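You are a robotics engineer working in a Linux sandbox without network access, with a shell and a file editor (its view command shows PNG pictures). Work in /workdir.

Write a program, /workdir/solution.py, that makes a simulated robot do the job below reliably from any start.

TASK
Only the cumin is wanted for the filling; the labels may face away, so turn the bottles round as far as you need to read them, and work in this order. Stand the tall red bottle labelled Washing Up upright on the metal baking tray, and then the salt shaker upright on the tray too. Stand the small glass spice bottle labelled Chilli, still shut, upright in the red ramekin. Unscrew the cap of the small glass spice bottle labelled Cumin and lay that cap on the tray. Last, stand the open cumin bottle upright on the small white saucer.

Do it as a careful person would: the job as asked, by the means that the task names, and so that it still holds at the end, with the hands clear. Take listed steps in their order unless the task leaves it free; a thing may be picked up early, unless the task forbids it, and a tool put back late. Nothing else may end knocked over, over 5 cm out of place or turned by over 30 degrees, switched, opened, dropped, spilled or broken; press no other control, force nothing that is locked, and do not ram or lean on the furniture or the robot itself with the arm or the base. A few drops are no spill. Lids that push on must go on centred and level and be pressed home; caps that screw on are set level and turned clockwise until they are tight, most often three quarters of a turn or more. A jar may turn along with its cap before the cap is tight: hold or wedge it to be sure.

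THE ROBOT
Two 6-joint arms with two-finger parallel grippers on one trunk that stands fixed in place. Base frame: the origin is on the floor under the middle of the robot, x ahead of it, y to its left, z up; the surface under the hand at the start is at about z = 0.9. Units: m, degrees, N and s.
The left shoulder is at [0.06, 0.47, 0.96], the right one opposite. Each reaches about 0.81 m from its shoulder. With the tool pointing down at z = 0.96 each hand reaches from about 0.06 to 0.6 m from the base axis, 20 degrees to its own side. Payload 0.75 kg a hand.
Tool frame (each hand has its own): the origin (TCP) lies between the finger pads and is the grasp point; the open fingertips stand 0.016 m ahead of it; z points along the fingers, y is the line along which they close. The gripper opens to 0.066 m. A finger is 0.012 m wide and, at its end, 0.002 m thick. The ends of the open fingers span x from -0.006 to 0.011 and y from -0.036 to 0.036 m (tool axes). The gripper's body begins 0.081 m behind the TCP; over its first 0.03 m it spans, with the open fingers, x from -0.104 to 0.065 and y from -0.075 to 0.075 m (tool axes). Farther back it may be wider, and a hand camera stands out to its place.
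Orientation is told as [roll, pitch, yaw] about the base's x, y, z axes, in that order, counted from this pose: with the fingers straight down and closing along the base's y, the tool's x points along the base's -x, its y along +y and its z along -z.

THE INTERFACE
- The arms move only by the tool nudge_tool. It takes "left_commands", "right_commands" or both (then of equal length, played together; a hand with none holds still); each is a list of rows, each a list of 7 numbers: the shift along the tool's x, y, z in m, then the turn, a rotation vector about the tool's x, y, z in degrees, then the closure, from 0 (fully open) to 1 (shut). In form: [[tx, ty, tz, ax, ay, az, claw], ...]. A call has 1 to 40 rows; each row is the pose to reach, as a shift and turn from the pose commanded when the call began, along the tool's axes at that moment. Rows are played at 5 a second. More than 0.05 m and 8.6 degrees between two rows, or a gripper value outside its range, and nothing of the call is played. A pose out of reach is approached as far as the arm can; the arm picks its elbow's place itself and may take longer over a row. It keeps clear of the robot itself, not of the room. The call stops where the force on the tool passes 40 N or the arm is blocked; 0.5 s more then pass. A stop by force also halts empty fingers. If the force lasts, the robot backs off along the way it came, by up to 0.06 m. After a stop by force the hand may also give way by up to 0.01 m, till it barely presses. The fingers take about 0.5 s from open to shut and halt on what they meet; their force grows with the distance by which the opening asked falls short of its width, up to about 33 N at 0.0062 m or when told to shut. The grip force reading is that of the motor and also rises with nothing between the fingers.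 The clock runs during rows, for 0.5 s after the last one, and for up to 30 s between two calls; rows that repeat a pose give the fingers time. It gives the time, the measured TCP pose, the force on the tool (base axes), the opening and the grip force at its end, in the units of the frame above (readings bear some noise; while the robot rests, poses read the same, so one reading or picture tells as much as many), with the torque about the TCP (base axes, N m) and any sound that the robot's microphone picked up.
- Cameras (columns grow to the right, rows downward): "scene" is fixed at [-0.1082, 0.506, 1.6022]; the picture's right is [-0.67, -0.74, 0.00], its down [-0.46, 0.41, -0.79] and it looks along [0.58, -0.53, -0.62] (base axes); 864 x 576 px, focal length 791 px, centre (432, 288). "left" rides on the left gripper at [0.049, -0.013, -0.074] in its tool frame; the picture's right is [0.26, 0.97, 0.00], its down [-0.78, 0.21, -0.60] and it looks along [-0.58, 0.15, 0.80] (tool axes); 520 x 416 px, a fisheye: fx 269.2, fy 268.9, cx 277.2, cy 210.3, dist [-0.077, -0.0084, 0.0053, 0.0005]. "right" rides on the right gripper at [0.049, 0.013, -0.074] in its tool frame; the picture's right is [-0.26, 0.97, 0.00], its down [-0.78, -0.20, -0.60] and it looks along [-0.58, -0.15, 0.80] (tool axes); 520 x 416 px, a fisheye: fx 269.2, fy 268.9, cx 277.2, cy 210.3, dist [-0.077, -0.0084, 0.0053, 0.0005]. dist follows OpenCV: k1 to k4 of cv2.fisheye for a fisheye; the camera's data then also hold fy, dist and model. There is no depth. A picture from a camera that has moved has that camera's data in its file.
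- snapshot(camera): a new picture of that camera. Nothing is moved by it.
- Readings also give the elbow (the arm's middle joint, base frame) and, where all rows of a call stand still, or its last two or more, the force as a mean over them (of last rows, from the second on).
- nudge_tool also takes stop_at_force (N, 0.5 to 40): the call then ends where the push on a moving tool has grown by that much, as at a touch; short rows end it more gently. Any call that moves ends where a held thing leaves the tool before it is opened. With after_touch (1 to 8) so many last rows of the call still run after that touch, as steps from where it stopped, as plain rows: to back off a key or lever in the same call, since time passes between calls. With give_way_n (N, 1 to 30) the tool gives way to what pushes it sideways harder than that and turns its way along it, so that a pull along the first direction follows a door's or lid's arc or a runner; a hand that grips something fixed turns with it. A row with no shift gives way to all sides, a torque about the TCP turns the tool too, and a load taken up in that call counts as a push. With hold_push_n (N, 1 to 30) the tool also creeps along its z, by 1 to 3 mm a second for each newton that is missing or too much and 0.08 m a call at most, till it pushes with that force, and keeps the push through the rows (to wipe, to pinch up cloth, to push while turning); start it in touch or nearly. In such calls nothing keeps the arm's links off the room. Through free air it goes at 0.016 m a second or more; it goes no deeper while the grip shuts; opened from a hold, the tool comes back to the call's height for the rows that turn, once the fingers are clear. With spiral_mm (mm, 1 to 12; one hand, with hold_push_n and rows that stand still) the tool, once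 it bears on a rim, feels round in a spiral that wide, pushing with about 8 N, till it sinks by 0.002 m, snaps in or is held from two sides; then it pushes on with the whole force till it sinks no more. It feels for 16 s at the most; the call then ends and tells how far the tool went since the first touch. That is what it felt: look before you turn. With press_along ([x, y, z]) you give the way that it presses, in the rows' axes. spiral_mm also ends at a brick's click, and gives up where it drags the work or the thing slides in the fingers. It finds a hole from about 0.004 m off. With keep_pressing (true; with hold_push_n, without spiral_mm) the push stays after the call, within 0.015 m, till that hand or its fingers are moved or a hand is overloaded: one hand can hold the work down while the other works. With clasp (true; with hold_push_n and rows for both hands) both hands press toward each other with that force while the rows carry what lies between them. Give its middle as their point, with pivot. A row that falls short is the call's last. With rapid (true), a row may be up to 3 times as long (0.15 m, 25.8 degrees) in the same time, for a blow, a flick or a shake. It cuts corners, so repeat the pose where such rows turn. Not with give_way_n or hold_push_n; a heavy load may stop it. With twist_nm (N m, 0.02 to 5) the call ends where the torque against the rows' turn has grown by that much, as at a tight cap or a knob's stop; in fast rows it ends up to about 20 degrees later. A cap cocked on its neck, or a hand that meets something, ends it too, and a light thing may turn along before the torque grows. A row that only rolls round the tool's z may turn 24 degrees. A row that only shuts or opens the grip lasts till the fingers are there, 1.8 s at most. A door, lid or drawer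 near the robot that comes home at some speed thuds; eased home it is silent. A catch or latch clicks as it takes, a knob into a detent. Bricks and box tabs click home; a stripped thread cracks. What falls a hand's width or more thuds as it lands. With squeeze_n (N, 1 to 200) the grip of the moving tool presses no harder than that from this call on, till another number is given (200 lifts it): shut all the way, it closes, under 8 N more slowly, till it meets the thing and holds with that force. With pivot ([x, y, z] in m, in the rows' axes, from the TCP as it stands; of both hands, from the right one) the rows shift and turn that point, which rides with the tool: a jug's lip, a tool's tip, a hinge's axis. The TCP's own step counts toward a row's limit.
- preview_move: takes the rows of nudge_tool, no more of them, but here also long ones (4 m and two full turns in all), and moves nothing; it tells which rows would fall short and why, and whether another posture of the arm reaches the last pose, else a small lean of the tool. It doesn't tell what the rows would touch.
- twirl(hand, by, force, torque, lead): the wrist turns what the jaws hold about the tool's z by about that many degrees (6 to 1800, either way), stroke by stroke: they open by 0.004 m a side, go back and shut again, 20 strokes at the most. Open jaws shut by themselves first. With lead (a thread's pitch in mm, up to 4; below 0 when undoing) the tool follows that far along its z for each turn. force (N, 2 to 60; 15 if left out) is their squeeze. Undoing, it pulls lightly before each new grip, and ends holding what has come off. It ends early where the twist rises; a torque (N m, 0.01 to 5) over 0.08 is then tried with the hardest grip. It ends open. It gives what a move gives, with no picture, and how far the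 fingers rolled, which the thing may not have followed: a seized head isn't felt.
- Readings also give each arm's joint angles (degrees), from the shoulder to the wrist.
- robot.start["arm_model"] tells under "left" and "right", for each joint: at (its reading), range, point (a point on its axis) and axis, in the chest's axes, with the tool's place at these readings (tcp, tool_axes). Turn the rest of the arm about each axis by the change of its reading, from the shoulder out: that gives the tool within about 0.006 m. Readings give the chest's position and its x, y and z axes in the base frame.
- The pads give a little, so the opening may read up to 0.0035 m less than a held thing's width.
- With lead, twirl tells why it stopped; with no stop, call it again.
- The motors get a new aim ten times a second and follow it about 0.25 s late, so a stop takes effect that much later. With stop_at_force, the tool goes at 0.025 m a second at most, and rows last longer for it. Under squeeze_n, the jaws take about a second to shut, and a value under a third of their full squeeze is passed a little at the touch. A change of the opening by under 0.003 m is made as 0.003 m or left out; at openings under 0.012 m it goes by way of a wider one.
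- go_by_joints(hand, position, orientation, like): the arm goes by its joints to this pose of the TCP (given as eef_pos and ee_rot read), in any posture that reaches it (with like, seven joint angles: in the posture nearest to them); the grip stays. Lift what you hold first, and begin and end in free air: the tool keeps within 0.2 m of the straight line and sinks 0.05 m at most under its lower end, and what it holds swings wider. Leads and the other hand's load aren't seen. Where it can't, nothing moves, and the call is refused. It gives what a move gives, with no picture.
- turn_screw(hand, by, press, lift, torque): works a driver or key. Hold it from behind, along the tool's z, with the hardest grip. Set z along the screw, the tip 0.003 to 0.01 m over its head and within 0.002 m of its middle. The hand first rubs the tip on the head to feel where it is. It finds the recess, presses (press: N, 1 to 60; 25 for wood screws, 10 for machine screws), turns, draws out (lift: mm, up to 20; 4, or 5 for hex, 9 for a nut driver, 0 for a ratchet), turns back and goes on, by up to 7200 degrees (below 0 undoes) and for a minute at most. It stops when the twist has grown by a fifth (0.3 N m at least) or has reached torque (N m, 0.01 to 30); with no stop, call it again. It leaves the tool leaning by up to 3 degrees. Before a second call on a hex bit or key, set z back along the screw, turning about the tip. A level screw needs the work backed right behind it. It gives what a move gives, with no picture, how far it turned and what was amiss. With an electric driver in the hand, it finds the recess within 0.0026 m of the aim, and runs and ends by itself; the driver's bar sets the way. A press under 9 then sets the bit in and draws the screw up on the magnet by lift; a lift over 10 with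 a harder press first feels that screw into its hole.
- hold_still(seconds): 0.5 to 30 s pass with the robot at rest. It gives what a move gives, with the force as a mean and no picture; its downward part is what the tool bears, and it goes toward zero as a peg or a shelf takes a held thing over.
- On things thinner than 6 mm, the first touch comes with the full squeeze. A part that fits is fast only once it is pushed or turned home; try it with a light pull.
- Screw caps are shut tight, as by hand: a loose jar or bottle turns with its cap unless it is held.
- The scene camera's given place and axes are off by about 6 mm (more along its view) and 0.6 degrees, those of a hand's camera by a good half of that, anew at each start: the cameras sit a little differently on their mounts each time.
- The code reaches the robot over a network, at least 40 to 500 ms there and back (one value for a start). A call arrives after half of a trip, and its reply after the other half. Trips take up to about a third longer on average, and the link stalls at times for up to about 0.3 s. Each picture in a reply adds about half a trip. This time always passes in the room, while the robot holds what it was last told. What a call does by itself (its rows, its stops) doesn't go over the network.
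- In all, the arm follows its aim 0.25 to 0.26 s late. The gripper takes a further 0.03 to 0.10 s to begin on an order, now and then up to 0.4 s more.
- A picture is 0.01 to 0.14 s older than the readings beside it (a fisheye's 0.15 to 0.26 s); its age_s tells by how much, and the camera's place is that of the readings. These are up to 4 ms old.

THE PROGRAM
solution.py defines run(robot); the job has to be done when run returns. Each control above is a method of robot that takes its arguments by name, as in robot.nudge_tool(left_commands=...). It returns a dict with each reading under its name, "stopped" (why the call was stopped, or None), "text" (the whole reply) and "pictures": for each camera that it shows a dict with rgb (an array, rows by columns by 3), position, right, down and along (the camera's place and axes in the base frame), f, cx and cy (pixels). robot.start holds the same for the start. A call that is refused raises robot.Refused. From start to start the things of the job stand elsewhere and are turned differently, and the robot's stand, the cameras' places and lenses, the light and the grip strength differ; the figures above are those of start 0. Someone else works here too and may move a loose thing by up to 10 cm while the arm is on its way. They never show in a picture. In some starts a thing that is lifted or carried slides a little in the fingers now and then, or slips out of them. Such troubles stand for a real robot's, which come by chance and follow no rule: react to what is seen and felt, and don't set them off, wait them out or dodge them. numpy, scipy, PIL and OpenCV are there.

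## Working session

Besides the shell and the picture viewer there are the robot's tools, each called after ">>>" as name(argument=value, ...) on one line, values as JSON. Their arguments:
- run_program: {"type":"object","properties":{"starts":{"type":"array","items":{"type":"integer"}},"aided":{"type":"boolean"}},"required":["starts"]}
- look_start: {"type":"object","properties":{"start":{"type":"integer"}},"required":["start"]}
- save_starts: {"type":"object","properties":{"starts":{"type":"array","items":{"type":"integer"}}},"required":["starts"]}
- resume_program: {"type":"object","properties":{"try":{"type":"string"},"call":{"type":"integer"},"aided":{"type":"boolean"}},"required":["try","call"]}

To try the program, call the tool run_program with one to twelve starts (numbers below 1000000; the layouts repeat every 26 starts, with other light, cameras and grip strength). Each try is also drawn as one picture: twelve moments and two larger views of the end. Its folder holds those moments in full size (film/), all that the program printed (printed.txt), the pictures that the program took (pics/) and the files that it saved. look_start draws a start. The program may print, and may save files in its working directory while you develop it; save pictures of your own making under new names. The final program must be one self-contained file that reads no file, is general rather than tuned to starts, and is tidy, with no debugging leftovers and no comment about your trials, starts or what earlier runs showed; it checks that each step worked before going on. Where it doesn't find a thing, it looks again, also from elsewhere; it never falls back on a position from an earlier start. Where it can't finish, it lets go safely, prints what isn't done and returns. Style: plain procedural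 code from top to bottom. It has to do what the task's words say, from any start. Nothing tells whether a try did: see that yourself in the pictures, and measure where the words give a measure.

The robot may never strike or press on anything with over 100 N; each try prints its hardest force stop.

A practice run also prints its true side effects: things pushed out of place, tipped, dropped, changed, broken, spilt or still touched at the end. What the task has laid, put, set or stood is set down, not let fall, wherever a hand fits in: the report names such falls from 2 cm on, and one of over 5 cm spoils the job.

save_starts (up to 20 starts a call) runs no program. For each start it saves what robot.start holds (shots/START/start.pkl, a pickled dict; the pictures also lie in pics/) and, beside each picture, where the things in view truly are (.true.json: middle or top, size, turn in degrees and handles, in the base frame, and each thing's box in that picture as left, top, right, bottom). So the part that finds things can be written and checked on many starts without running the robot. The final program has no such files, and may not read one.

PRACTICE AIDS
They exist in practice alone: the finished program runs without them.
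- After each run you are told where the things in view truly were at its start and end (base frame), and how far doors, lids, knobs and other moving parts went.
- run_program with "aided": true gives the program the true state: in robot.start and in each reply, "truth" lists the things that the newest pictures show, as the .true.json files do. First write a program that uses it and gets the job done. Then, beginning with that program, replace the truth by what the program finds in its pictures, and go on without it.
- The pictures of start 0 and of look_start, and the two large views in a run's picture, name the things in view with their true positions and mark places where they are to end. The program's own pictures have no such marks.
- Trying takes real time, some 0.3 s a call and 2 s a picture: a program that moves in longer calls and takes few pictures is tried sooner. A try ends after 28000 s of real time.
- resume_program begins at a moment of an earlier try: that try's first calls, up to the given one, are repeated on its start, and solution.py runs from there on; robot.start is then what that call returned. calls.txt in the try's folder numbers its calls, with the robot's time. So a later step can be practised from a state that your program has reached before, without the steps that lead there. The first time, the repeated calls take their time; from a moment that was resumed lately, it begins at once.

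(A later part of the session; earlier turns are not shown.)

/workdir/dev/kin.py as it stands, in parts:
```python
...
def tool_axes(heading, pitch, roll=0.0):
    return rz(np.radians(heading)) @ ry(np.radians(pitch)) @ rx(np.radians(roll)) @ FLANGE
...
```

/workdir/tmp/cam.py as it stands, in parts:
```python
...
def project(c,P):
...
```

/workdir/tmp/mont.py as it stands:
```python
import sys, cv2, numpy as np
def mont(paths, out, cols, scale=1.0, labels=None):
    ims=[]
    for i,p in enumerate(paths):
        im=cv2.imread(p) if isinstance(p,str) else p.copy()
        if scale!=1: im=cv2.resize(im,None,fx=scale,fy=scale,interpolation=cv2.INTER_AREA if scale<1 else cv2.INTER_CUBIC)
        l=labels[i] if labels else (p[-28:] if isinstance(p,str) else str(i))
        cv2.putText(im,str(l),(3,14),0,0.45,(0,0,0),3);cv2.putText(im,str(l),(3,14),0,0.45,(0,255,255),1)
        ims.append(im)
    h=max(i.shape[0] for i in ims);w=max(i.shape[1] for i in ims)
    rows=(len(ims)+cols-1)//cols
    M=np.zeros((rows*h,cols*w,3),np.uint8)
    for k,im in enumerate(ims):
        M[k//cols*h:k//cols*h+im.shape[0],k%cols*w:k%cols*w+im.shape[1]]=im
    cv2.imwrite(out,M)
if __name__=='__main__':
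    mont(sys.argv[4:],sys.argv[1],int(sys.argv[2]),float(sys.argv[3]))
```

View /workdir/start0/pics/000_scene.png

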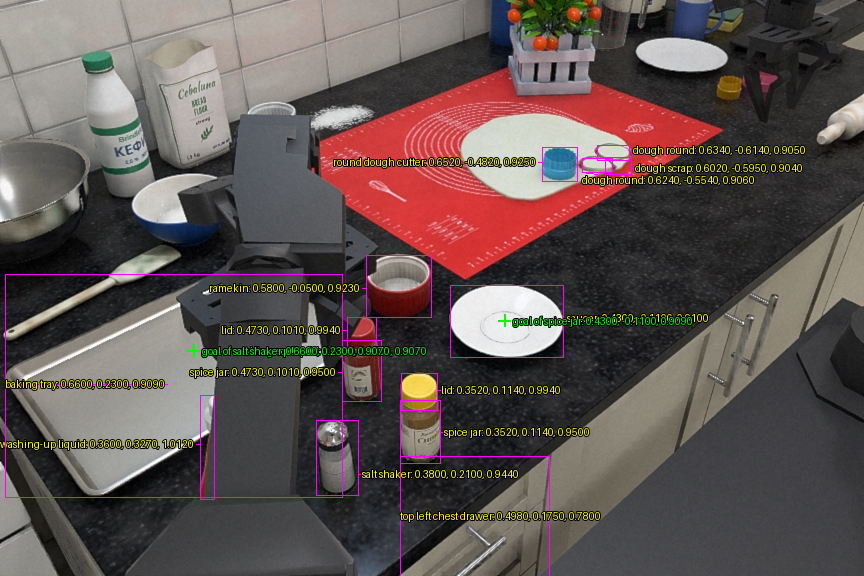

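```bash
cd /workdir; ls runs/006_start2/pics; python tmp/mont.py tmp/a.png 2 0.9 $(ls runs/006_start2/pics/*scene.png | tail -7 | head -6); cat tmp/sfm.py | head -30
```

```text
000_left.json
000_left.png
000_right.json
000_right.png
000_scene.json
000_scene.png
011_scene.json
011_scene.png
013_scene.json
013_scene.png
015_scene.json
015_scene.png
017_scene.json
017_scene.png
020_scene.json
020_scene.png
022_scene.json
022_scene.png
024_scene.json
024_scene.png
import sys; sys.path.insert(0,'/workdir/tmp'); sys.path.insert(0,'/workdir/dev')
import numpy as np, cv2, pickle, itertools
from scipy.spatial.transform import Rotation as Rot
from scipy.optimize import least_squares
from scipy.sparse import lil_matrix
from kin import *
def rays(c,uv):
    uv=np.atleast_2d(uv).astype(float)
    if c.get('model')=='fisheye':
        x=(uv[:,0]-c['cx'])/c['f'];y=(uv[:,1]-c['cy'])/c['fy'];td=np.hypot(x,y);k=c['dist'];th=td.copy()
        for _ in range(12): th=td/(1+k[0]*th**2+k[1]*th**4+k[2]*th**6+k[3]*th**8)
        s=np.sin(th)/np.maximum(td,1e-9)
        return np.stack([x*s,y*s,np.cos(th)],-1)
    v=np.stack([(uv[:,0]-c['cx'])/c['f'],(uv[:,1]-c['cy'])/c['f'],np.ones(len(uv))],-1)
    return v/np.linalg.norm(v,axis=1,keepdims=True)
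def camR(c):
    M=np.stack([c['right'],c['down'],c['along']],1); u,s,v=np.linalg.svd(M); return u@v
if __name__=='__main__':
    D=pickle.load(open(sys.argv[1],'rb'))
    from cam import project
    from mont import mont
    ims=[]
    for e in D['log']:
        c=e['pic']; im=c['rgb'][...,::-1].copy()
        im=cv2.resize(im,None,fx=1.5,fy=1.5)
        a=np.linspace(0,2*np.pi,40)
        for t in D['start']['truth']:
            if t['name'] in('lid','saucer','ramekin'):
                P=np.c_[t['centre'][0]+t['size'][0]/2*np.cos(a),t['centre'][1]+t['size'][0]/2*np.sin(a),0*a+t['foot_top_z'][1]]
                cv2.polylines(im,[np.int32((project(c,P)+.5)*1.5)],True,(0,255,0),1)
```

View /workdir/tmp/a.png

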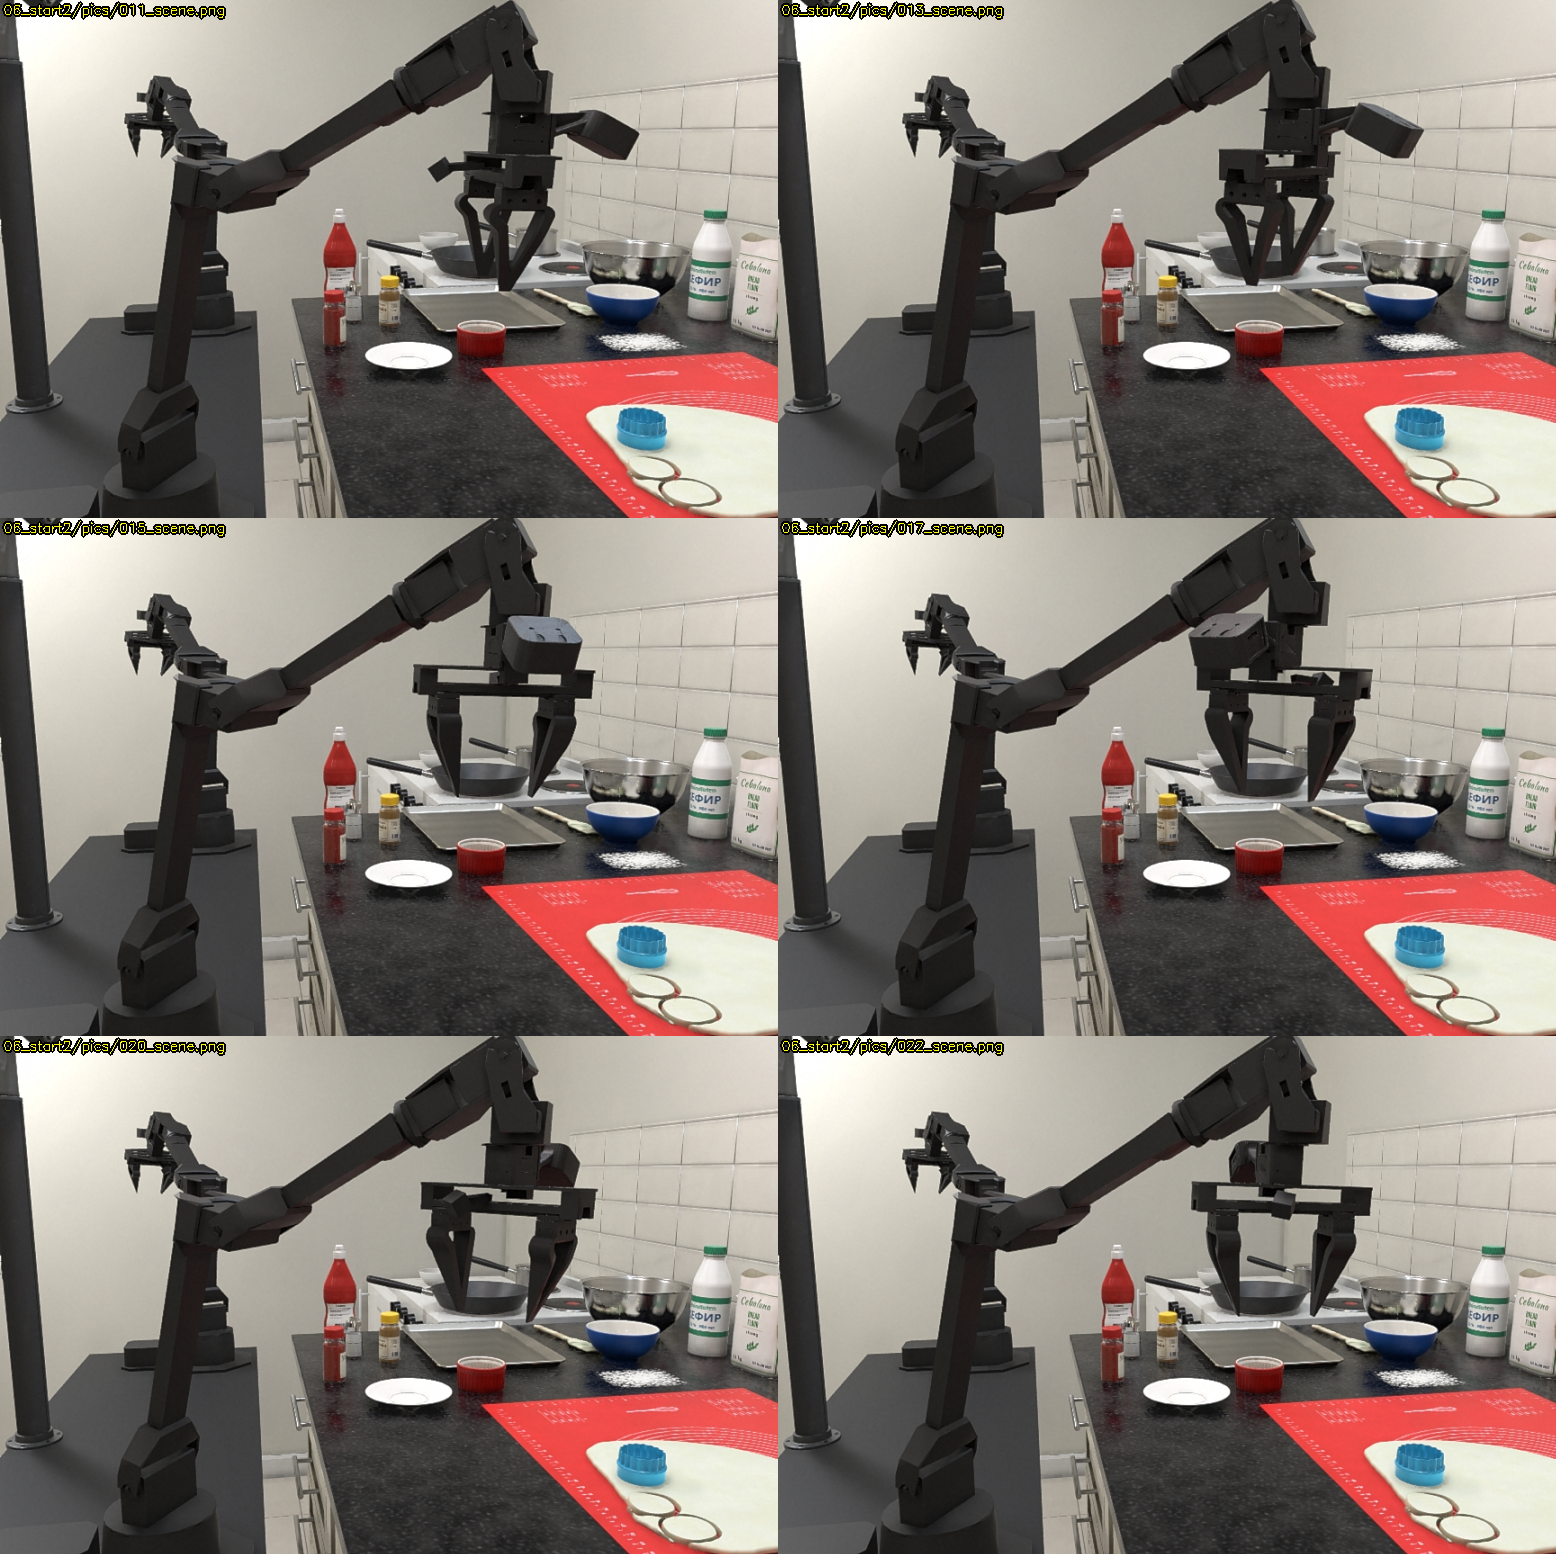

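```bash
cd /workdir; cat runs/006_start2/calls.txt | cut -c1-150 | sed -n 8,30p; cat > tmp/g1.py <<'E'
import sys; sys.path.insert(0,'/workdir/tmp'); sys.path.insert(0,'/workdir/dev')
import json,cv2,numpy as np,re
from kin import *; from cam import project; from mont import mont
txt=open('runs/006_start2/printed.txt').read(); print(txt[-1500:])
ims=[]
for n,roll,ax in ((11,0,0),(22,-90,1)):
    c=json.load(open('runs/006_start2/pics/%03d_scene.json'%n)); im=cv2.imread('runs/006_start2/pics/%03d_scene.png'%n)
    c=c.get('camera',c)
    print({k:v for k,v in c.items() if k!='rgb'})
    R=tool_axes(90,90,roll+90); p=np.array([.38,-.68,1.185])
    x0,y0,s=430,60,3.4
    im=cv2.resize(np.uint8(255*(im[y0:y0+290,x0:x0+300]/255.)**.55),None,fx=s,fy=s,interpolation=cv2.INTER_CUBIC)
    def L(a,b,col):
        P=np.zeros((2,3));P[0,ax],P[0,2]=a;P[1,ax],P[1,2]=b
        u=(project(c,p+P@R.T)-[x0,y0]+.5)*s
        cv2.line(im,tuple(np.int32(u[0])),tuple(np.int32(u[1])),col,1,cv2.LINE_AA)
    for a in np.arange(-.12,.121,.02): L((a,.02),(a,-.2),(0,255,0) if abs(a)<1e-6 else (0,160,255))
    for z in np.arange(-.2,.021,.02): L((-.12,z),(.12,z),(0,255,0) if abs(z)<1e-6 else (0,160,255))
    ims.append(im)
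mont(ims,'tmp/a.png',2)
E
python tmp/g1.py
```

```text
8 17.3 s nudge_tool
9 17.4 s snapshot
10 20.3 s nudge_tool
11 20.4 s snapshot
12 23.2 s nudge_tool
13 23.3 s snapshot
14 26.1 s nudge_tool
15 26.2 s snapshot
16 32.7 s nudge_tool
17 32.8 s snapshot
18 35.6 s nudge_tool
19 35.7 s snapshot
20 38.6 s nudge_tool
21 38.7 s snapshot
 2.4 -8.8] dq [ 0.6 -0.   2.1  0.1 -1.3  0.7] [-15.5, 11.9, -16.7] 17.3 
 right [ 0.38 -0.68  1.19] err mm [ 2.  -0.1 -6.2] dq [ 0.2  0.4  0.8 -0.  -0.4 -0.4] [2.9, -1.6, 4.7] 20.3 
 right [ 0.38 -0.68  1.19] err mm [ 1.1  0.1 -5.1] dq [-0.   0.4  0.6  0.3 -0.1 -0.3] [-6.9, 4.0, -5.6] 23.2 
 right [ 0.38 -0.68  1.19] err mm [ 1.4 -0.8 -3.9] dq [ 0.1  0.6  0.1 -0.   0.  -0.4] [-3.8, 2.5, -2.8] 26.1 
 right [ 0.38 -0.68  1.19] err mm [ 1.5 -0.9 -5.2] dq [-0.   0.7  0.2 -0.   0.   0.2] [-10.1, 6.2, -10.6] 32.7 
 right [ 0.38 -0.68  1.19] err mm [ 1.8 -1.2 -4.4] dq [ 0.1  0.8 -0.1 -0.1  0.1  0.3] [8.0, -5.4, 10.6] 35.6 
 right [ 0.38 -0.68  1.19] err mm [ 1.9 -1.5 -5.9] dq [ 0.1  0.8  0.2 -0.1  0.   0.2] [-11.4, 6.9, -12.6] 38.6 
Traceback (most recent call last):
  File "solution.py", line 77, in run
    move(robot,h,[0.3,-0.8,1.3],tool_axes(-70,5,0),hold=4);snap(robot,'scene')
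    ~~~~^^^^^^^^^^^^^^^^^^^^^^^^^^^^^^^^^^^^^^^^^^^^^^^^^^
  File "solution.py", line 53, in move
    r=robot.nudge_tool(**{h+'_commands':rows},**kw)
Refused: the rows must be a list of 1 to 40 entries

{'position': [0.1731, -1.258, 1.2997], 'right': [0.9835, -0.181, 0.0], 'down': [-0.0318, -0.1727, -0.9845], 'along': [0.1782, 0.9682, -0.1756], 'f': 791.3, 'cx': 432.0, 'cy': 288.0, 'age_s': 0.11}
{'position': [0.1731, -1.258, 1.2997], 'right': [0.9835, -0.181, 0.0], 'down': [-0.0318, -0.1727, -0.9845], 'along': [0.1782, 0.9682, -0.1756], 'f': 791.3, 'cx': 432.0, 'cy': 288.0, 'age_s': 0.113}
```

View /workdir/tmp/a.png

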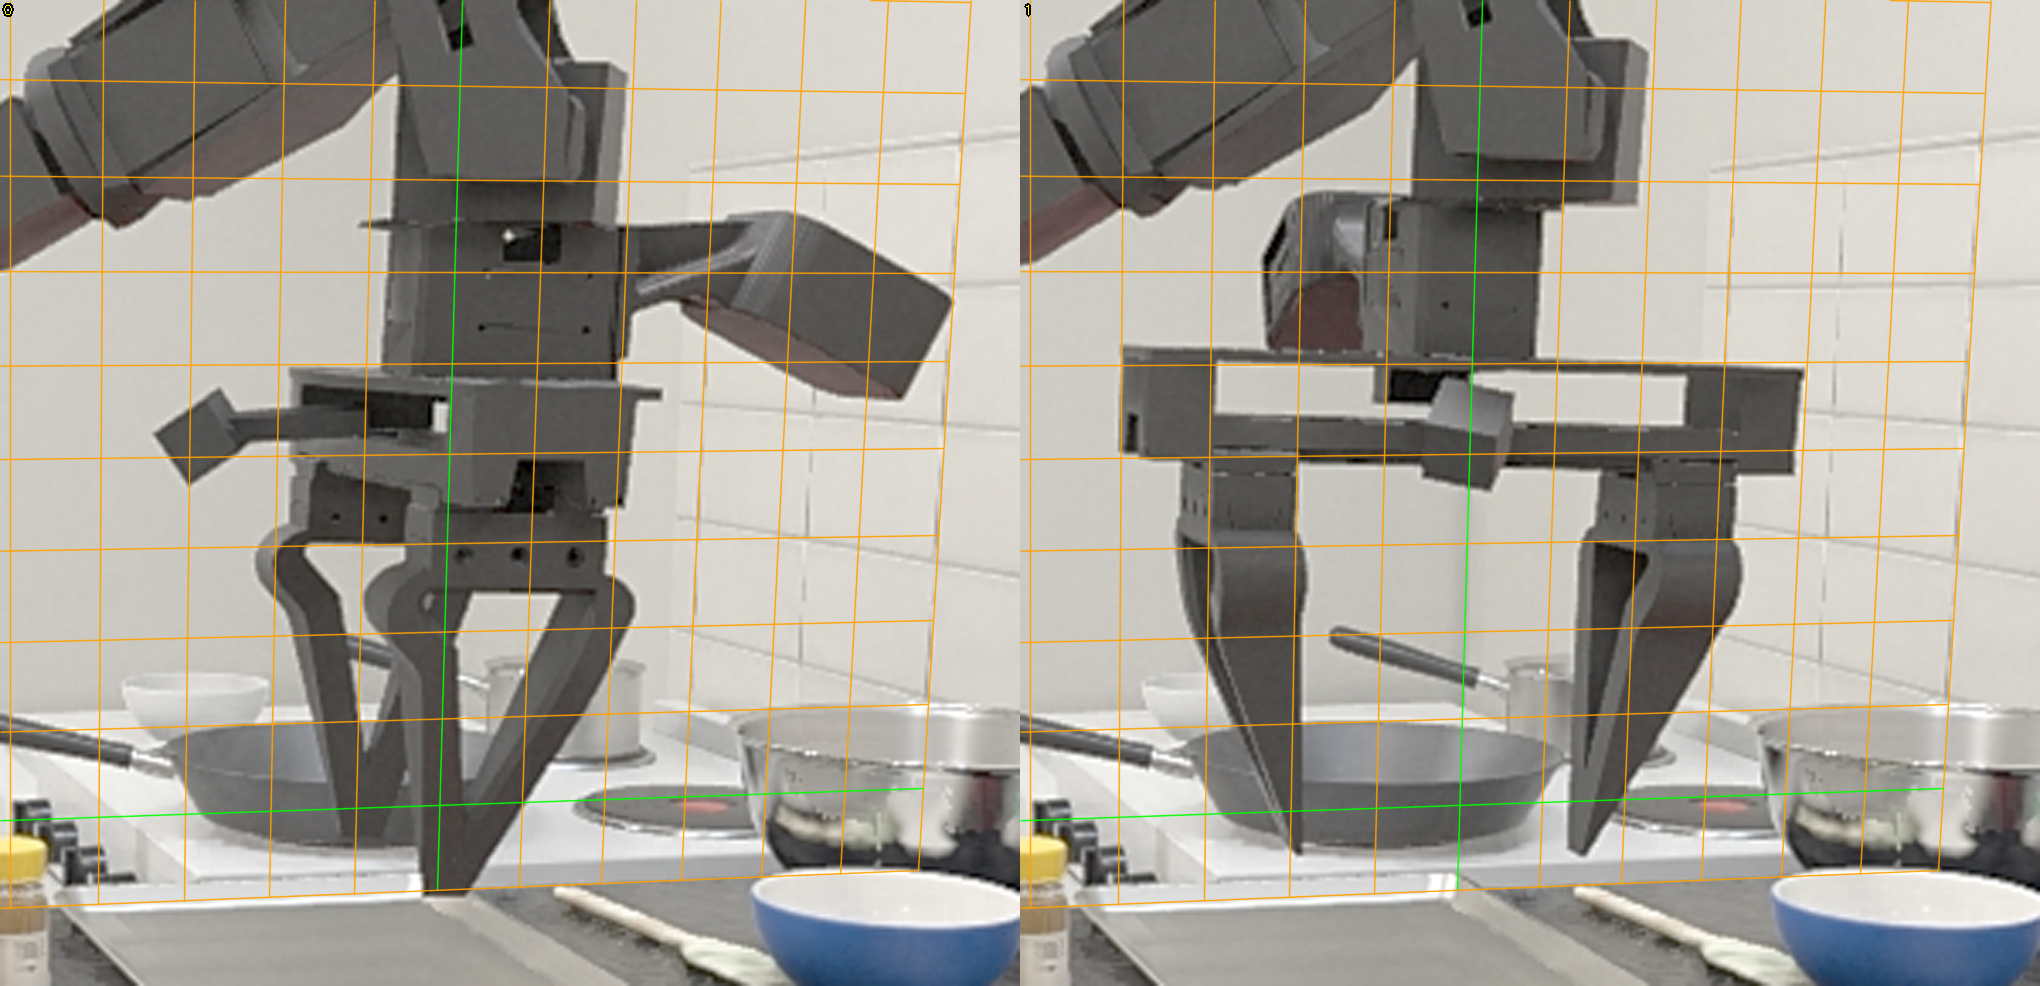

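```bash
mkdir -p /workdir/src; cd /workdir; cat > src/a_kin.py <<'E'
import cv2
import numpy as np
from scipy.spatial.transform import Rotation as Rot

HANDS = ('left', 'right')
TOP = 0.9
UP = np.array([0.0, 0.0, 1.0])
DEG = np.pi / 180
UPPER, FORE, HAND, CRANK = 0.3059, 0.300, 0.1997, np.arctan2(0.06, 0.3)
SHOULDER = dict(left=np.array([0.06, 0.47, 0.96]), right=np.array([0.06, -0.47, 0.96]))
MIRROR = dict(left=np.array([-1, 1, 1, -1, 1, -1]), right=np.ones(6))
JOINT_RANGE = np.array([[-170, -100, 8, -168, -100, -168], [170, 66, 172, 168, 121, 168]]) * DEG
FLANGE = np.array([[0, 0, 1.0], [0, 1, 0], [-1, 0, 0]])
DOWNWARD = np.diag([-1.0, 1.0, -1.0])


def rx(a):
    c, s = np.cos(a), np.sin(a)
    return np.array([[1, 0, 0], [0, c, -s], [0, s, c]])


def ry(a):
    c, s = np.cos(a), np.sin(a)
    return np.array([[c, 0, s], [0, 1, 0], [-s, 0, c]])


def rz(a):
    c, s = np.cos(a), np.sin(a)
    return np.array([[c, -s, 0], [s, c, 0], [0, 0, 1]])


def turn_by(vector):
    return cv2.Rodrigues(np.asarray(vector, float))[0]


def turn_of(R):
    return Rot.from_matrix(R).as_rotvec()


def chain(hand, q):
    """Tool place and axes, joint places and joint axes of the ideal arm."""
    base = rz(q[0])
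    elbow = SHOULDER[hand] + base @ ry(q[1] + CRANK)[:, 2] * UPPER
    fore = base @ ry(q[1] + q[2] - np.pi / 2)
    wrist = elbow + fore[:, 0] * FORE
    rolled = fore @ rx(q[3])
    R = rolled @ ry(q[4]) @ rx(q[5]) @ FLANGE
    places = np.array([SHOULDER[hand], SHOULDER[hand], elbow, wrist, wrist, wrist])
    axes = np.array([UP, base[:, 1], base[:, 1], fore[:, 0], rolled[:, 1], R[:, 2]])
    return wrist + R[:, 2] * HAND, R, places, axes


def ideal_joints(hand, p, R, near):
    """Joint angles of the ideal arm for a tool pose, with the wrist posture next to `near`."""
    w = p - R[:, 2] * HAND - SHOULDER[hand]
    d = np.linalg.norm(w)
    if not 0.12 < d < UPPER + FORE - 0.003:
        return None
    swing = np.arctan2(w[1], w[0])
    lean = np.arctan2(np.hypot(w[0], w[1]), w[2]) - np.arccos((UPPER**2 + d * d - FORE**2) / (2 * UPPER * d))
    bend = np.pi - np.arccos((UPPER**2 + FORE**2 - d * d) / (2 * UPPER * FORE)) + CRANK
    M = (rz(swing) @ ry(lean - CRANK + bend - np.pi / 2)).T @ R @ FLANGE.T
    roll = np.arctan2(M[1, 0], -M[2, 0])
    roll += np.pi * np.round((near[3] - roll) / np.pi)
    M = rx(roll).T @ M
    return np.array([swing, lean - CRANK, bend, roll, np.arctan2(-M[2, 0], M[0, 0]), np.arctan2(-M[1, 2], M[1, 1])])


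def gravity_torques(hand, q, load):
    p, R, places, axes = chain(hand, q)
    masses = [(0.8, 0.35 * places[1] + 0.65 * places[2], 2), (0.75, (places[2] + places[3]) / 2, 3),
              (0.75, places[3] + 0.095 * R[:, 2] - 0.02 * R[:, 0], 6), (load, p, 6)]
    torque = np.zeros(6)
    for mass, at, joints in masses:
        arm = at - places
        torque[:joints] += 9.81 * mass * (arm[:, 0] * axes[:, 1] - arm[:, 1] * axes[:, 0])[:joints]
    return torque
E
cat > src/x_motion0.py <<'E'
import pickle
LOG=[];MOV=[]
arms={}; now={}
def read_joints(h): return np.array(now[h+'_joint angles'])[[0,1,3,4,5,6]]*DEG*MIRROR[h]
def read_pose(h): return np.array(now[h+'_eef_pos']), Rot.from_euler('xyz',now[h+'_ee_rot'],degrees=True).as_matrix()@DOWNWARD
def lag(h,q,play):
    g=gravity_torques(h,q,0)
    a=np.array([-.04,-.025,.35,0,-.015,0])+np.array([0,.235,0,1.2,.285,0])*g
    b=np.array([.11,.525,.45,.15,.275,.2])+np.array([0,.095,0,0,.025,0])*abs(g)
    return (a-b*play)*DEG
def follow(robot,h,path,claw=None,step=0.03,tag='',**kw):
    A=arms[h]
    if claw is not None: A['claw']=claw
    path=np.array([read_joints(h)]+list(path))
    P=[chain(h,q)[:2] for q in path]
    s=np.r_[0,np.cumsum([max(np.linalg.norm(a[0]-b[0]),.27*np.linalg.norm(turn_of(a[1].T@b[1])),.18*abs(u-v).max(),1e-6) for a,b,u,v in zip(P,P[1:],path,path[1:])])]
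    parts=int(s[-1]/step/28)+1
    last=path[0]
    for k in range(parts):
        n=int(s[-1]/parts/step)+7
        v=np.minimum(1,np.minimum((np.arange(n)+1)/3,((n-np.arange(n))/6)**1.6))
        t=(k+np.cumsum(v)/v.sum())*s[-1]/parts
        rows=[];p0,R0=A['aim']
        for q in np.stack([np.interp(t,s,path[:,j]) for j in range(6)],1):
            A['play']=np.clip(A['play']+np.clip((q-last)/(.1*DEG),-.8,.8),-1,1);last=q
            qc=q-lag(h,q,A['play'])
            p,R=chain(h,qc)[:2]
            rows.append([*(R0.T@(p-p0)),*(turn_of(R0.T@R)/DEG),A['claw']])
        r=robot.nudge_tool(**{h+'_commands':rows+rows[-1:]*2},**kw);A['aim']=(p,R);now.update(r)
    MOV.append(dict(h=h,qc=qc,qd=q,q=read_joints(h),q0=path[0],play=A['play'],tag=tag,text=r['text'],force=r[h+'_ft_force']))
    if r['stopped'] or 'short' in r['text']: print(tag,r['stopped'],r['text'][:200])
def stance(h,p,pitch,swing=0,roll=0):
    d=np.array(p)-SHOULDER[h]
    return rz(np.arctan2(d[1],d[0])+swing*DEG)@ry(pitch*DEG)@rx(roll*DEG)@FLANGE
def go(robot,h,p,pitch,swing=0,roll=0,**kw):
    q0=read_joints(h);q=ideal_joints(h,np.array(p),stance(h,p,pitch,swing,roll),np.zeros(6))
    if q is None or (q<JOINT_RANGE[0]).any() or (q>JOINT_RANGE[1]).any(): print('no ik',p);return False
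    follow(robot,h,np.linspace(q0,q,12)[1:],**kw);return True
def snap(robot,h,tag=''):
    now.update(robot.hold_still(seconds=.5))
    s=robot.snapshot(camera=h)
    LOG.append(dict(cam=h,tag=tag,pic=s['pictures'][h],r={k:v for k,v in now.items() if k not in('pictures','truth','arm_model')},truth=s.get('truth')))
def run(robot):
    now.update(robot.start)
    for h in HANDS:
        arms[h]=dict(aim=read_pose(h),play=np.zeros(6),claw=0)
        p,R=read_pose(h)
        follow(robot,h,[ideal_joints(h,np.r_[p[:2],1.19],R,np.zeros(6))])
    for h,sg in (('right',-1),('left',1)):
        p=np.array([.36,sg*.45,1.27]);go(robot,h,p,60)
        R=stance(h,p,55)
        now.update(robot.go_by_joints(hand=h,position=list(p),orientation=list(Rot.from_matrix(R@DOWNWARD).as_euler('xyz',degrees=True))))
        arms[h]['aim']=(p,R)
        go(robot,h,[.45,sg*.45,1.32],5);snap(robot,h,'wall')
        go(robot,h,[.45,sg*.45,1.32],5,claw=.65);snap(robot,h,'wall')
        go(robot,h,[.30,sg*.55,1.27],60,claw=0)
    T={}
    for h,views in (('left',[(.33,.25,1.25,70),(.30,.38,1.25,75),(.30,.10,1.21,80),(.45,.15,1.22,70)]),('right',[(.30,-.1,1.22,70),(.27,.02,1.2,70),(.42,-.1,1.16,65)])):
        for x,y,z,pitch in views:
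            if go(robot,h,[x,y,z],pitch): snap(robot,h,'survey')
        for e in LOG:
            for t in e['truth'] or []: T[(t['name'],tuple(np.round(t['centre'],2)))]=t
        for t in T.values():
            c=np.array(t['centre']);d=c-SHOULDER[h];d[2]=0;d/=np.linalg.norm(d)
            if h=='left' and t['name']=='washing-up liquid':
                go(robot,h,np.r_[c[:2]-.04*d[:2],1.25],50)
                if go(robot,h,np.r_[c[:2]-.04*d[:2],1.17],40): snap(robot,h,'near')
                go(robot,h,np.r_[c[:2]-.04*d[:2],1.25],50)
            if h=='right' and t['name'] in('lid','ramekin','salt shaker') and c[1]<.22 and np.linalg.norm((c-SHOULDER[h])[:2])<.76:
                p=np.r_[c[:2]-.07*d[:2],1.06]
                if go(robot,h,p,40,tag='near'):
                    snap(robot,h,'near')
                    if t['name']=='ramekin':
                        rng=np.random.default_rng(1)
                        for i in range(14): go(robot,h,p+rng.normal(0,.003,3)+[-.01,-.01,0],40,tag='step')
        go(robot,h,[.25,(.55 if h=='left' else -.2),1.27],60)
    pickle.dump(dict(log=LOG,mov=MOV,truth=list(T.values()),start={k:v for k,v in robot.start.items()}),open('log.pkl','wb'))
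E
cat src/a_kin.py src/x_motion0.py > solution.py; df -h /workdir | tail -1
```

```text
/dev/vda        252G  1.9G   80G   3% /
```

>>> run_program(starts=[0,4], aided=true)

```text
start 0: the program ran to its end; ended at 134 s after 65 calls; force stops 0; side effects: none; picture: runs/007_start0/film.png
truly, at the start (base frame, m): washing-up liquid middle [0.36, 0.327, 1.012], turned 112.0 degrees; baking tray middle [0.66, 0.23, 0.909], turned -90.0 degrees; salt shaker middle [0.38, 0.21, 0.944], turned 90.0 degrees; spice jar middle [0.473, 0.101, 0.95], turned 132.0 degrees; ramekin middle [0.58, -0.05, 0.923], turned -90.0 degrees; spice jar middle [0.352, 0.114, 0.95], turned -95.0 degrees; saucer middle [0.43, -0.11, 0.91], turned -90.0 degrees; lid middle [0.352, 0.114, 0.994], turned -95.0 degrees; lid middle [0.473, 0.101, 0.994], turned 132.0 degrees; dough scrap middle [0.602, -0.595, 0.904]; dough round middle [0.624, -0.554, 0.906]; round dough cutter middle [0.652, -0.482, 0.925], turned -83.0 degrees; top left chest drawer middle [0.498, 0.175, 0.78], slid to 0.0 (shut 0.0, open 0.475); dough round middle [0.634, -0.614, 0.905]
truly, at the end (base frame, m): washing-up liquid middle [0.36, 0.327, 1.012], turned 112.0 degrees; baking tray middle [0.66, 0.23, 0.909], turned -90.0 degrees; salt shaker middle [0.38, 0.21, 0.944], turned 90.0 degrees; spice jar middle [0.473, 0.101, 0.95], turned 132.0 degrees; ramekin middle [0.58, -0.05, 0.923], turned -90.0 degrees; spice jar middle [0.352, 0.114, 0.95], turned -95.0 degrees; saucer middle [0.43, -0.11, 0.91], turned -90.0 degrees; lid middle [0.352, 0.114, 0.994], turned -95.0 degrees
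truly, parts that move: top left chest drawer slides from 0 (shut) to 475 (open) mm: 0 at the start, 0 to 0 on the way, 0 at the end; second left chest drawer slides from 0 (shut) to 475 (open) mm: 0 at the start, 0 to 0 on the way, 0 at the end
no ik [0.3, 0.1, 1.21]
no ik [0.45, 0.15, 1.22]
no ik [0.27, 0.02, 1.2]

start 4: the program ran to its end; ended at 132 s after 65 calls; force stops 0; side effects: none; picture: runs/007_start4/film.png
truly, at the start (base frame, m): washing-up liquid middle [0.31, 0.379, 1.012], turned -48.0 degrees; baking tray middle [0.66, 0.23, 0.909], turned -90.0 degrees; salt shaker middle [0.38, 0.21, 0.944], turned 90.0 degrees; spice jar middle [0.428, 0.059, 0.95], turned -9.0 degrees; ramekin middle [0.58, -0.05, 0.923], turned -90.0 degrees; spice jar middle [0.362, 0.144, 0.95], turned 127.0 degrees; saucer middle [0.43, -0.11, 0.91], turned -90.0 degrees; lid middle [0.362, 0.144, 0.994], turned 127.0 degrees; lid middle [0.428, 0.059, 0.994], turned -9.0 degrees; dough scrap middle [0.602, -0.595, 0.904]; top left chest drawer middle [0.498, 0.175, 0.78], slid to 0.0 (shut 0.0, open 0.475); dough round middle [0.624, -0.554, 0.906]; round dough cutter middle [0.652, -0.482, 0.925], turned -83.0 degrees; dough round middle [0.634, -0.614, 0.905]
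truly, at the end (base frame, m): washing-up liquid middle [0.31, 0.379, 1.012], turned -48.0 degrees; baking tray middle [0.66, 0.23, 0.909], turned -90.0 degrees; salt shaker middle [0.38, 0.21, 0.944], turned 90.0 degrees; spice jar middle [0.428, 0.059, 0.95], turned -9.0 degrees; ramekin middle [0.58, -0.05, 0.923], turned -90.0 degrees; spice jar middle [0.362, 0.144, 0.95], turned 127.0 degrees; saucer middle [0.43, -0.11, 0.91], turned -90.0 degrees; lid middle [0.428, 0.059, 0.994], turned -9.0 degrees
truly, parts that move: top left chest drawer slides from 0 (shut) to 475 (open) mm: 0 at the start, 0 to 0 on the way, 0 at the end
no ik [0.3, 0.1, 1.21]
no ik [0.45, 0.15, 1.22]
no ik [0.27, 0.02, 1.2]
```

```bash
cd /workdir; cat > tmp/d1.py <<'E'
import sys; sys.path.insert(0,'/workdir/tmp'); sys.path.insert(0,'/workdir/src')
import pickle,numpy as np
from mont import mont
from a_kin import *
D=pickle.load(open(sys.argv[1]+'/log.pkl','rb'))
np.set_printoptions(suppress=True,linewidth=200)
for m in D['mov']:
    h=m['h']
    print(h[0],m['tag'],np.round((m['q']-m['qd'])/DEG,2),np.round(m['play'],0),np.round((chain(h,m['q'])[0]-chain(h,m['qd'])[0])*1e3,1))
mont([e['pic']['rgb'][...,::-1] for e in D['log']],'tmp/a.png',4,1,[e['cam']+' '+e['tag'] for e in D['log']])
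E
python tmp/d1.py runs/007_start0
```

```text
l  [ 0.08 -0.46 -0.44  0.2   0.19  0.07] [-1.  1. -1.  1.  1.  0.] [-1.   2.   4.5]
r  [ 0.06 -0.03 -0.48  0.01  0.32  0.01] [ 0.  1. -1. -0.  1. -0.] [-0.6  0.3  2.4]
r  [-0.01 -0.27 -0.85  0.2   0.32  0.1 ] [ 1. -1. -1.  1. -1.  1.] [-2.7  0.4  5.9]
r  [-0.14  0.02  0.1   0.7  -0.12 -0.7 ] [-1. -1.  1. -1. -1.  1.] [ 0.3 -0.  -0.6]
r  [-0.14 -0.08  0.    0.3  -0.02 -0.4 ] [ 0. -1. -1. -1.  0.  1.] [-0.5 -0.6  0.6]
r  [ 0.03  0.41 -0.14 -0.2   0.22  0.2 ] [-1.  1. -1. -1.  1.  1.] [ 1.3 -1.  -1.4]
l  [ 0.91 -0.67 -0.05 -1.1  -0.08  0.6 ] [ 1. -1.  1. -1. -1.  1.] [-3.4  1.2  4. ]
l  [ 0.24  0.12 -0.2  -0.3   0.48  0.3 ] [ 1. -1.  1.  1. -1. -1.] [ 0.4  1.2 -0.8]
l  [-0.06  0.02  0.    0.7  -0.12 -0.7 ] [-1. -1.  1.  1. -1. -1.] [0.2 0.5 0.3]
l  [ 0.17  0.41 -0.24 -0.3   0.22  0.2 ] [ 1.  1. -1. -1.  1.  1.] [ 1.5  0.2 -0.8]
l  [-0.03  0.05  0.06  0.4  -0.01 -0.2 ] [-1.  1. -1.  1.  1. -1.] [ 1.   0.7 -0.6]
l  [-0.14  0.07 -0.21 -0.1   0.14  0.1 ] [ 1. -1.  1. -1.  1.  1.] [-0.4 -0.9  0.6]
l  [-0.21  0.13 -0.17  0.    0.14 -0.  ] [-1. -1.  1. -0. -1.  0.] [-0.2 -1.1  0.2]
l  [-0.11  0.24 -0.11  0.4   0.07 -0.6 ] [ 1. -1.  1. -0. -1.  0.] [ 1.   0.1 -0.6]
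l  [ 0.29  0.23  0.03 -0.4  -0.16  0.6 ] [ 1.  1. -1. -1.  1.  1.] [ 1.5 -0.6 -1. ]
l  [-0.23  0.   -0.11  0.3  -0.09 -0.4 ] [ 1. -1. -1.  1.  1. -1.] [0.1 0.3 0.8]
r  [ 0.07 -0.06 -0.26 -0.    0.11 -0.2 ] [ 1.  1. -1.  0.  1. -1.] [-0.7 -0.2  1.7]
r  [ 0.12 -0.04  0.37 -0.   -0.43 -0.1 ] [-1.  1.  1.  0. -1.  1.] [-0.2  1.3 -1.3]
r near [ 0.    0.04 -0.6  -0.2  -0.04  0.4 ] [ 1.  1. -1.  0. -1.  1.] [0.9 0.9 4.4]
r near [-0.03 -0.13 -0.1   0.6  -0.27 -0.6 ] [-1. -1.  1.  1. -1. -1.] [-0.   1.   2.9]
r step [-0.01 -0.3   0.24 -0.1  -0.54 -0.  ] [-1. -1.  1. -1. -1.  1.] [ 0.1 -0.2  2.6]
r step [-0.03 -0.27  0.05  0.1  -0.07  0.  ] [ 1. -1.  1.  0.  1.  1.] [-0.3 -0.4  2.6]
r step [-0.01  0.09 -0.16  0.4   0.27 -0.5 ] [-1.  1. -1. -1.  1.  1.] [-0.3  0.5 -0.4]
r step [ 0.07  0.03 -0.12 -0.2   0.09 -0.  ] [-1.  1. -1. -1.  0.  1.] [-0.   0.4  0.4]
r step [ 0.02 -0.22 -0.06 -0.2   0.09  0.  ] [-0. -1.  1.  1. -1.  1.] [-0.2 -0.4  2.5]
r step [ 0.02 -0.08  0.21 -0.   -0.22  0.4 ] [-1.  1. -1.  1.  1.  1.] [-0.3 -0.  -0.2]
r step [-0.07 -0.22 -0.02  0.4   0.25 -0.4 ] [ 1. -1.  1.  1.  1. -1.] [-0.7 -0.5  1.8]
r step [ 0.07  0.17 -0.21 -0.3   0.35  0.4 ] [ 1.  1. -1. -1.  1.  1.] [ 0.   0.2 -1. ]
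r step [ 0.15  0.01 -0.5  -0.4   0.38  0.1 ] [-1. -1.  1.  1. -1. -1.] [0.  1.1 2.7]
r step [ 0.09 -0.04  0.15 -0.1  -0.12 -0.1 ] [-1.  1. -1.  1.  1. -1.] [-0.7  0.4 -0.5]
r step [-0.04  0.13 -0.33  0.3   0.59 -0.3 ] [-1.  1. -1.  1.  1.  0.] [-0.2  0.  -0.4]
r step [ 0.14  0.02  0.13 -0.5   0.15  0.4 ] [ 1.  1. -1. -1.  1.  1.] [-0.9 -0.  -1.6]
r step [ 0.2  -0.13 -0.21 -0.7   0.33  0.4 ] [-1. -1.  1.  1. -1. -1.] [-0.8  0.4  2. ]
r step [ 0.12 -0.04  0.34 -0.2  -0.    0.  ] [-1.  1.  1.  1. -1. -1.] [-1.4 -0.  -2.3]
r near [ 0.07  0.11 -0.18 -0.1   0.48  0.1 ] [ 1.  1. -1.  1.  1. -1.] [-0.6 -0.1 -0.9]
r near [-0.02  0.05 -0.26  0.3   0.31 -0.5 ] [-1.  1. -1.  1.  1. -1.] [-0.3  0.3  0.7]
r  [ 0.23 -0.09 -0.29 -0.3  -0.12  0.2 ] [ 1. -1. -1. -1.  1.  1.] [-0.4  0.   2.5]
```

View /workdir/tmp/a.png

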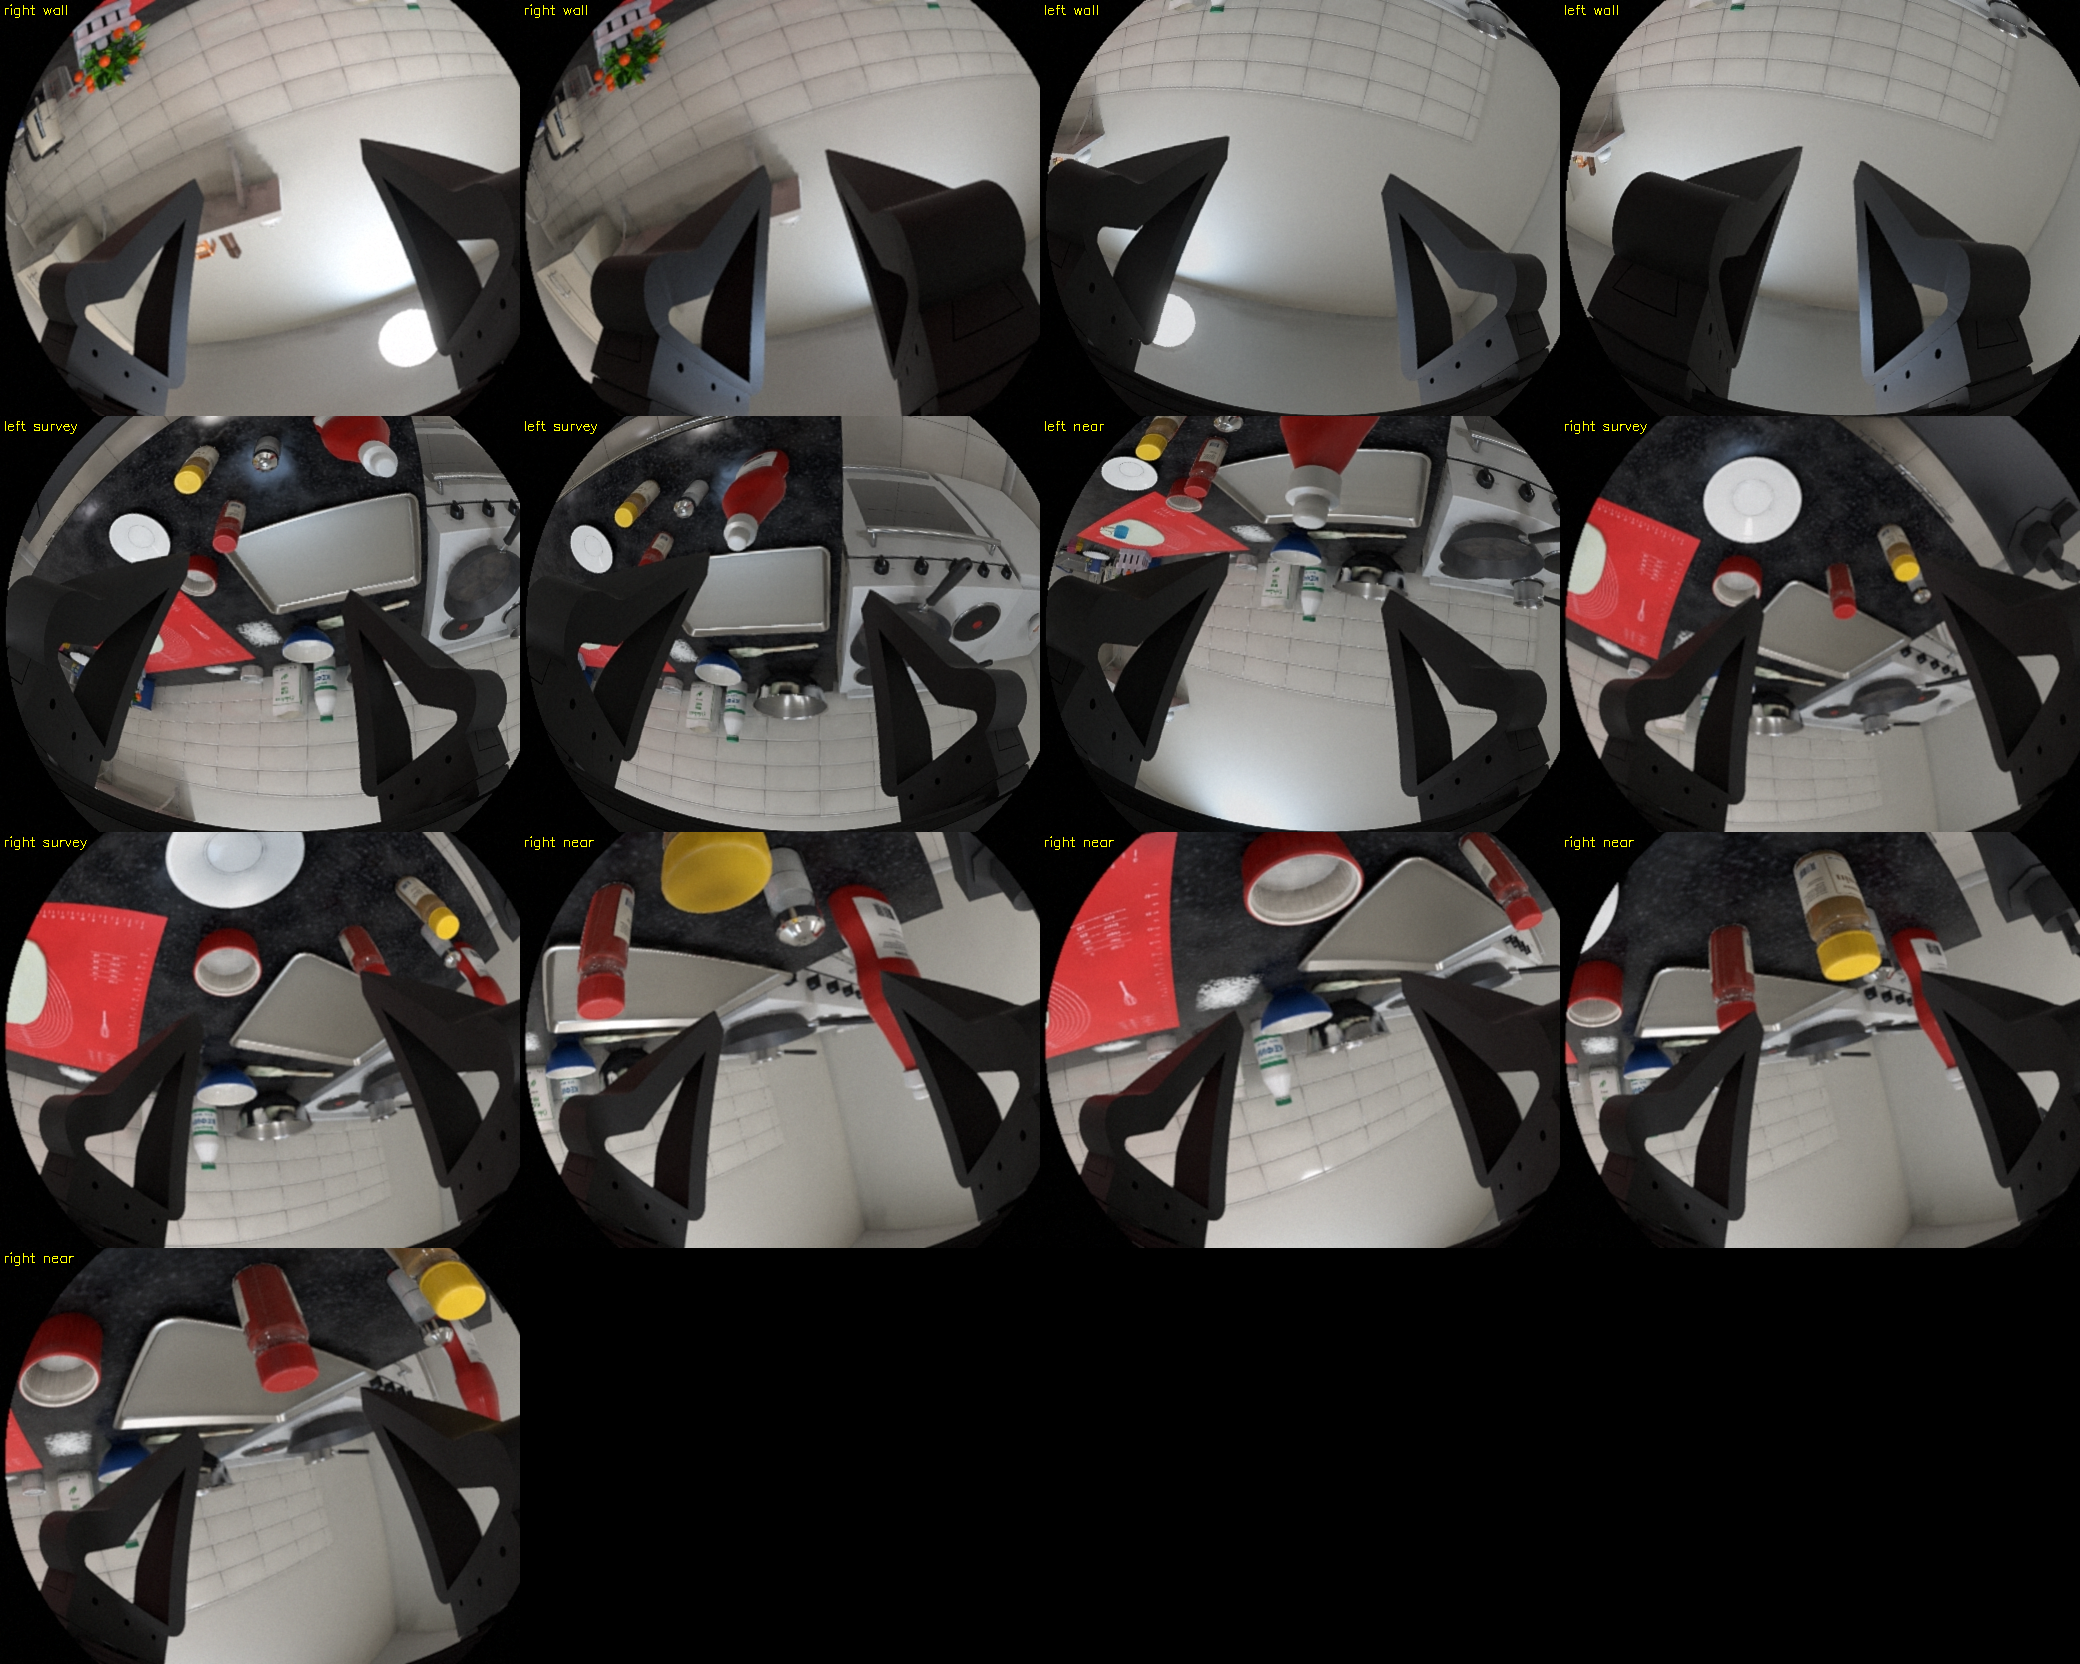

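```bash
cd /workdir; sed -i "s/(.30,.10,1.21,80),(.45,.15,1.22,70)/(.27,.14,1.22,72),(.45,.2,1.24,58)/; s/(.27,.02,1.2,70)/(.27,0,1.17,62)/; s/p=np.r_\[c\[:2\]-.07\*d\[:2\],1.06\]/p=np.r_[c[:2]-.07*d[:2],1.07]/; s/if go(robot,h,p,40,tag='near')/if go(robot,h,p,48,tag='near')/; s/\[-.01,-.01,0\],40,tag='step'/[-.01,-.01,0],48,tag='step'/" src/x_motion0.py; cat src/a_kin.py src/x_motion0.py > solution.py
```

```text
(no output)
```

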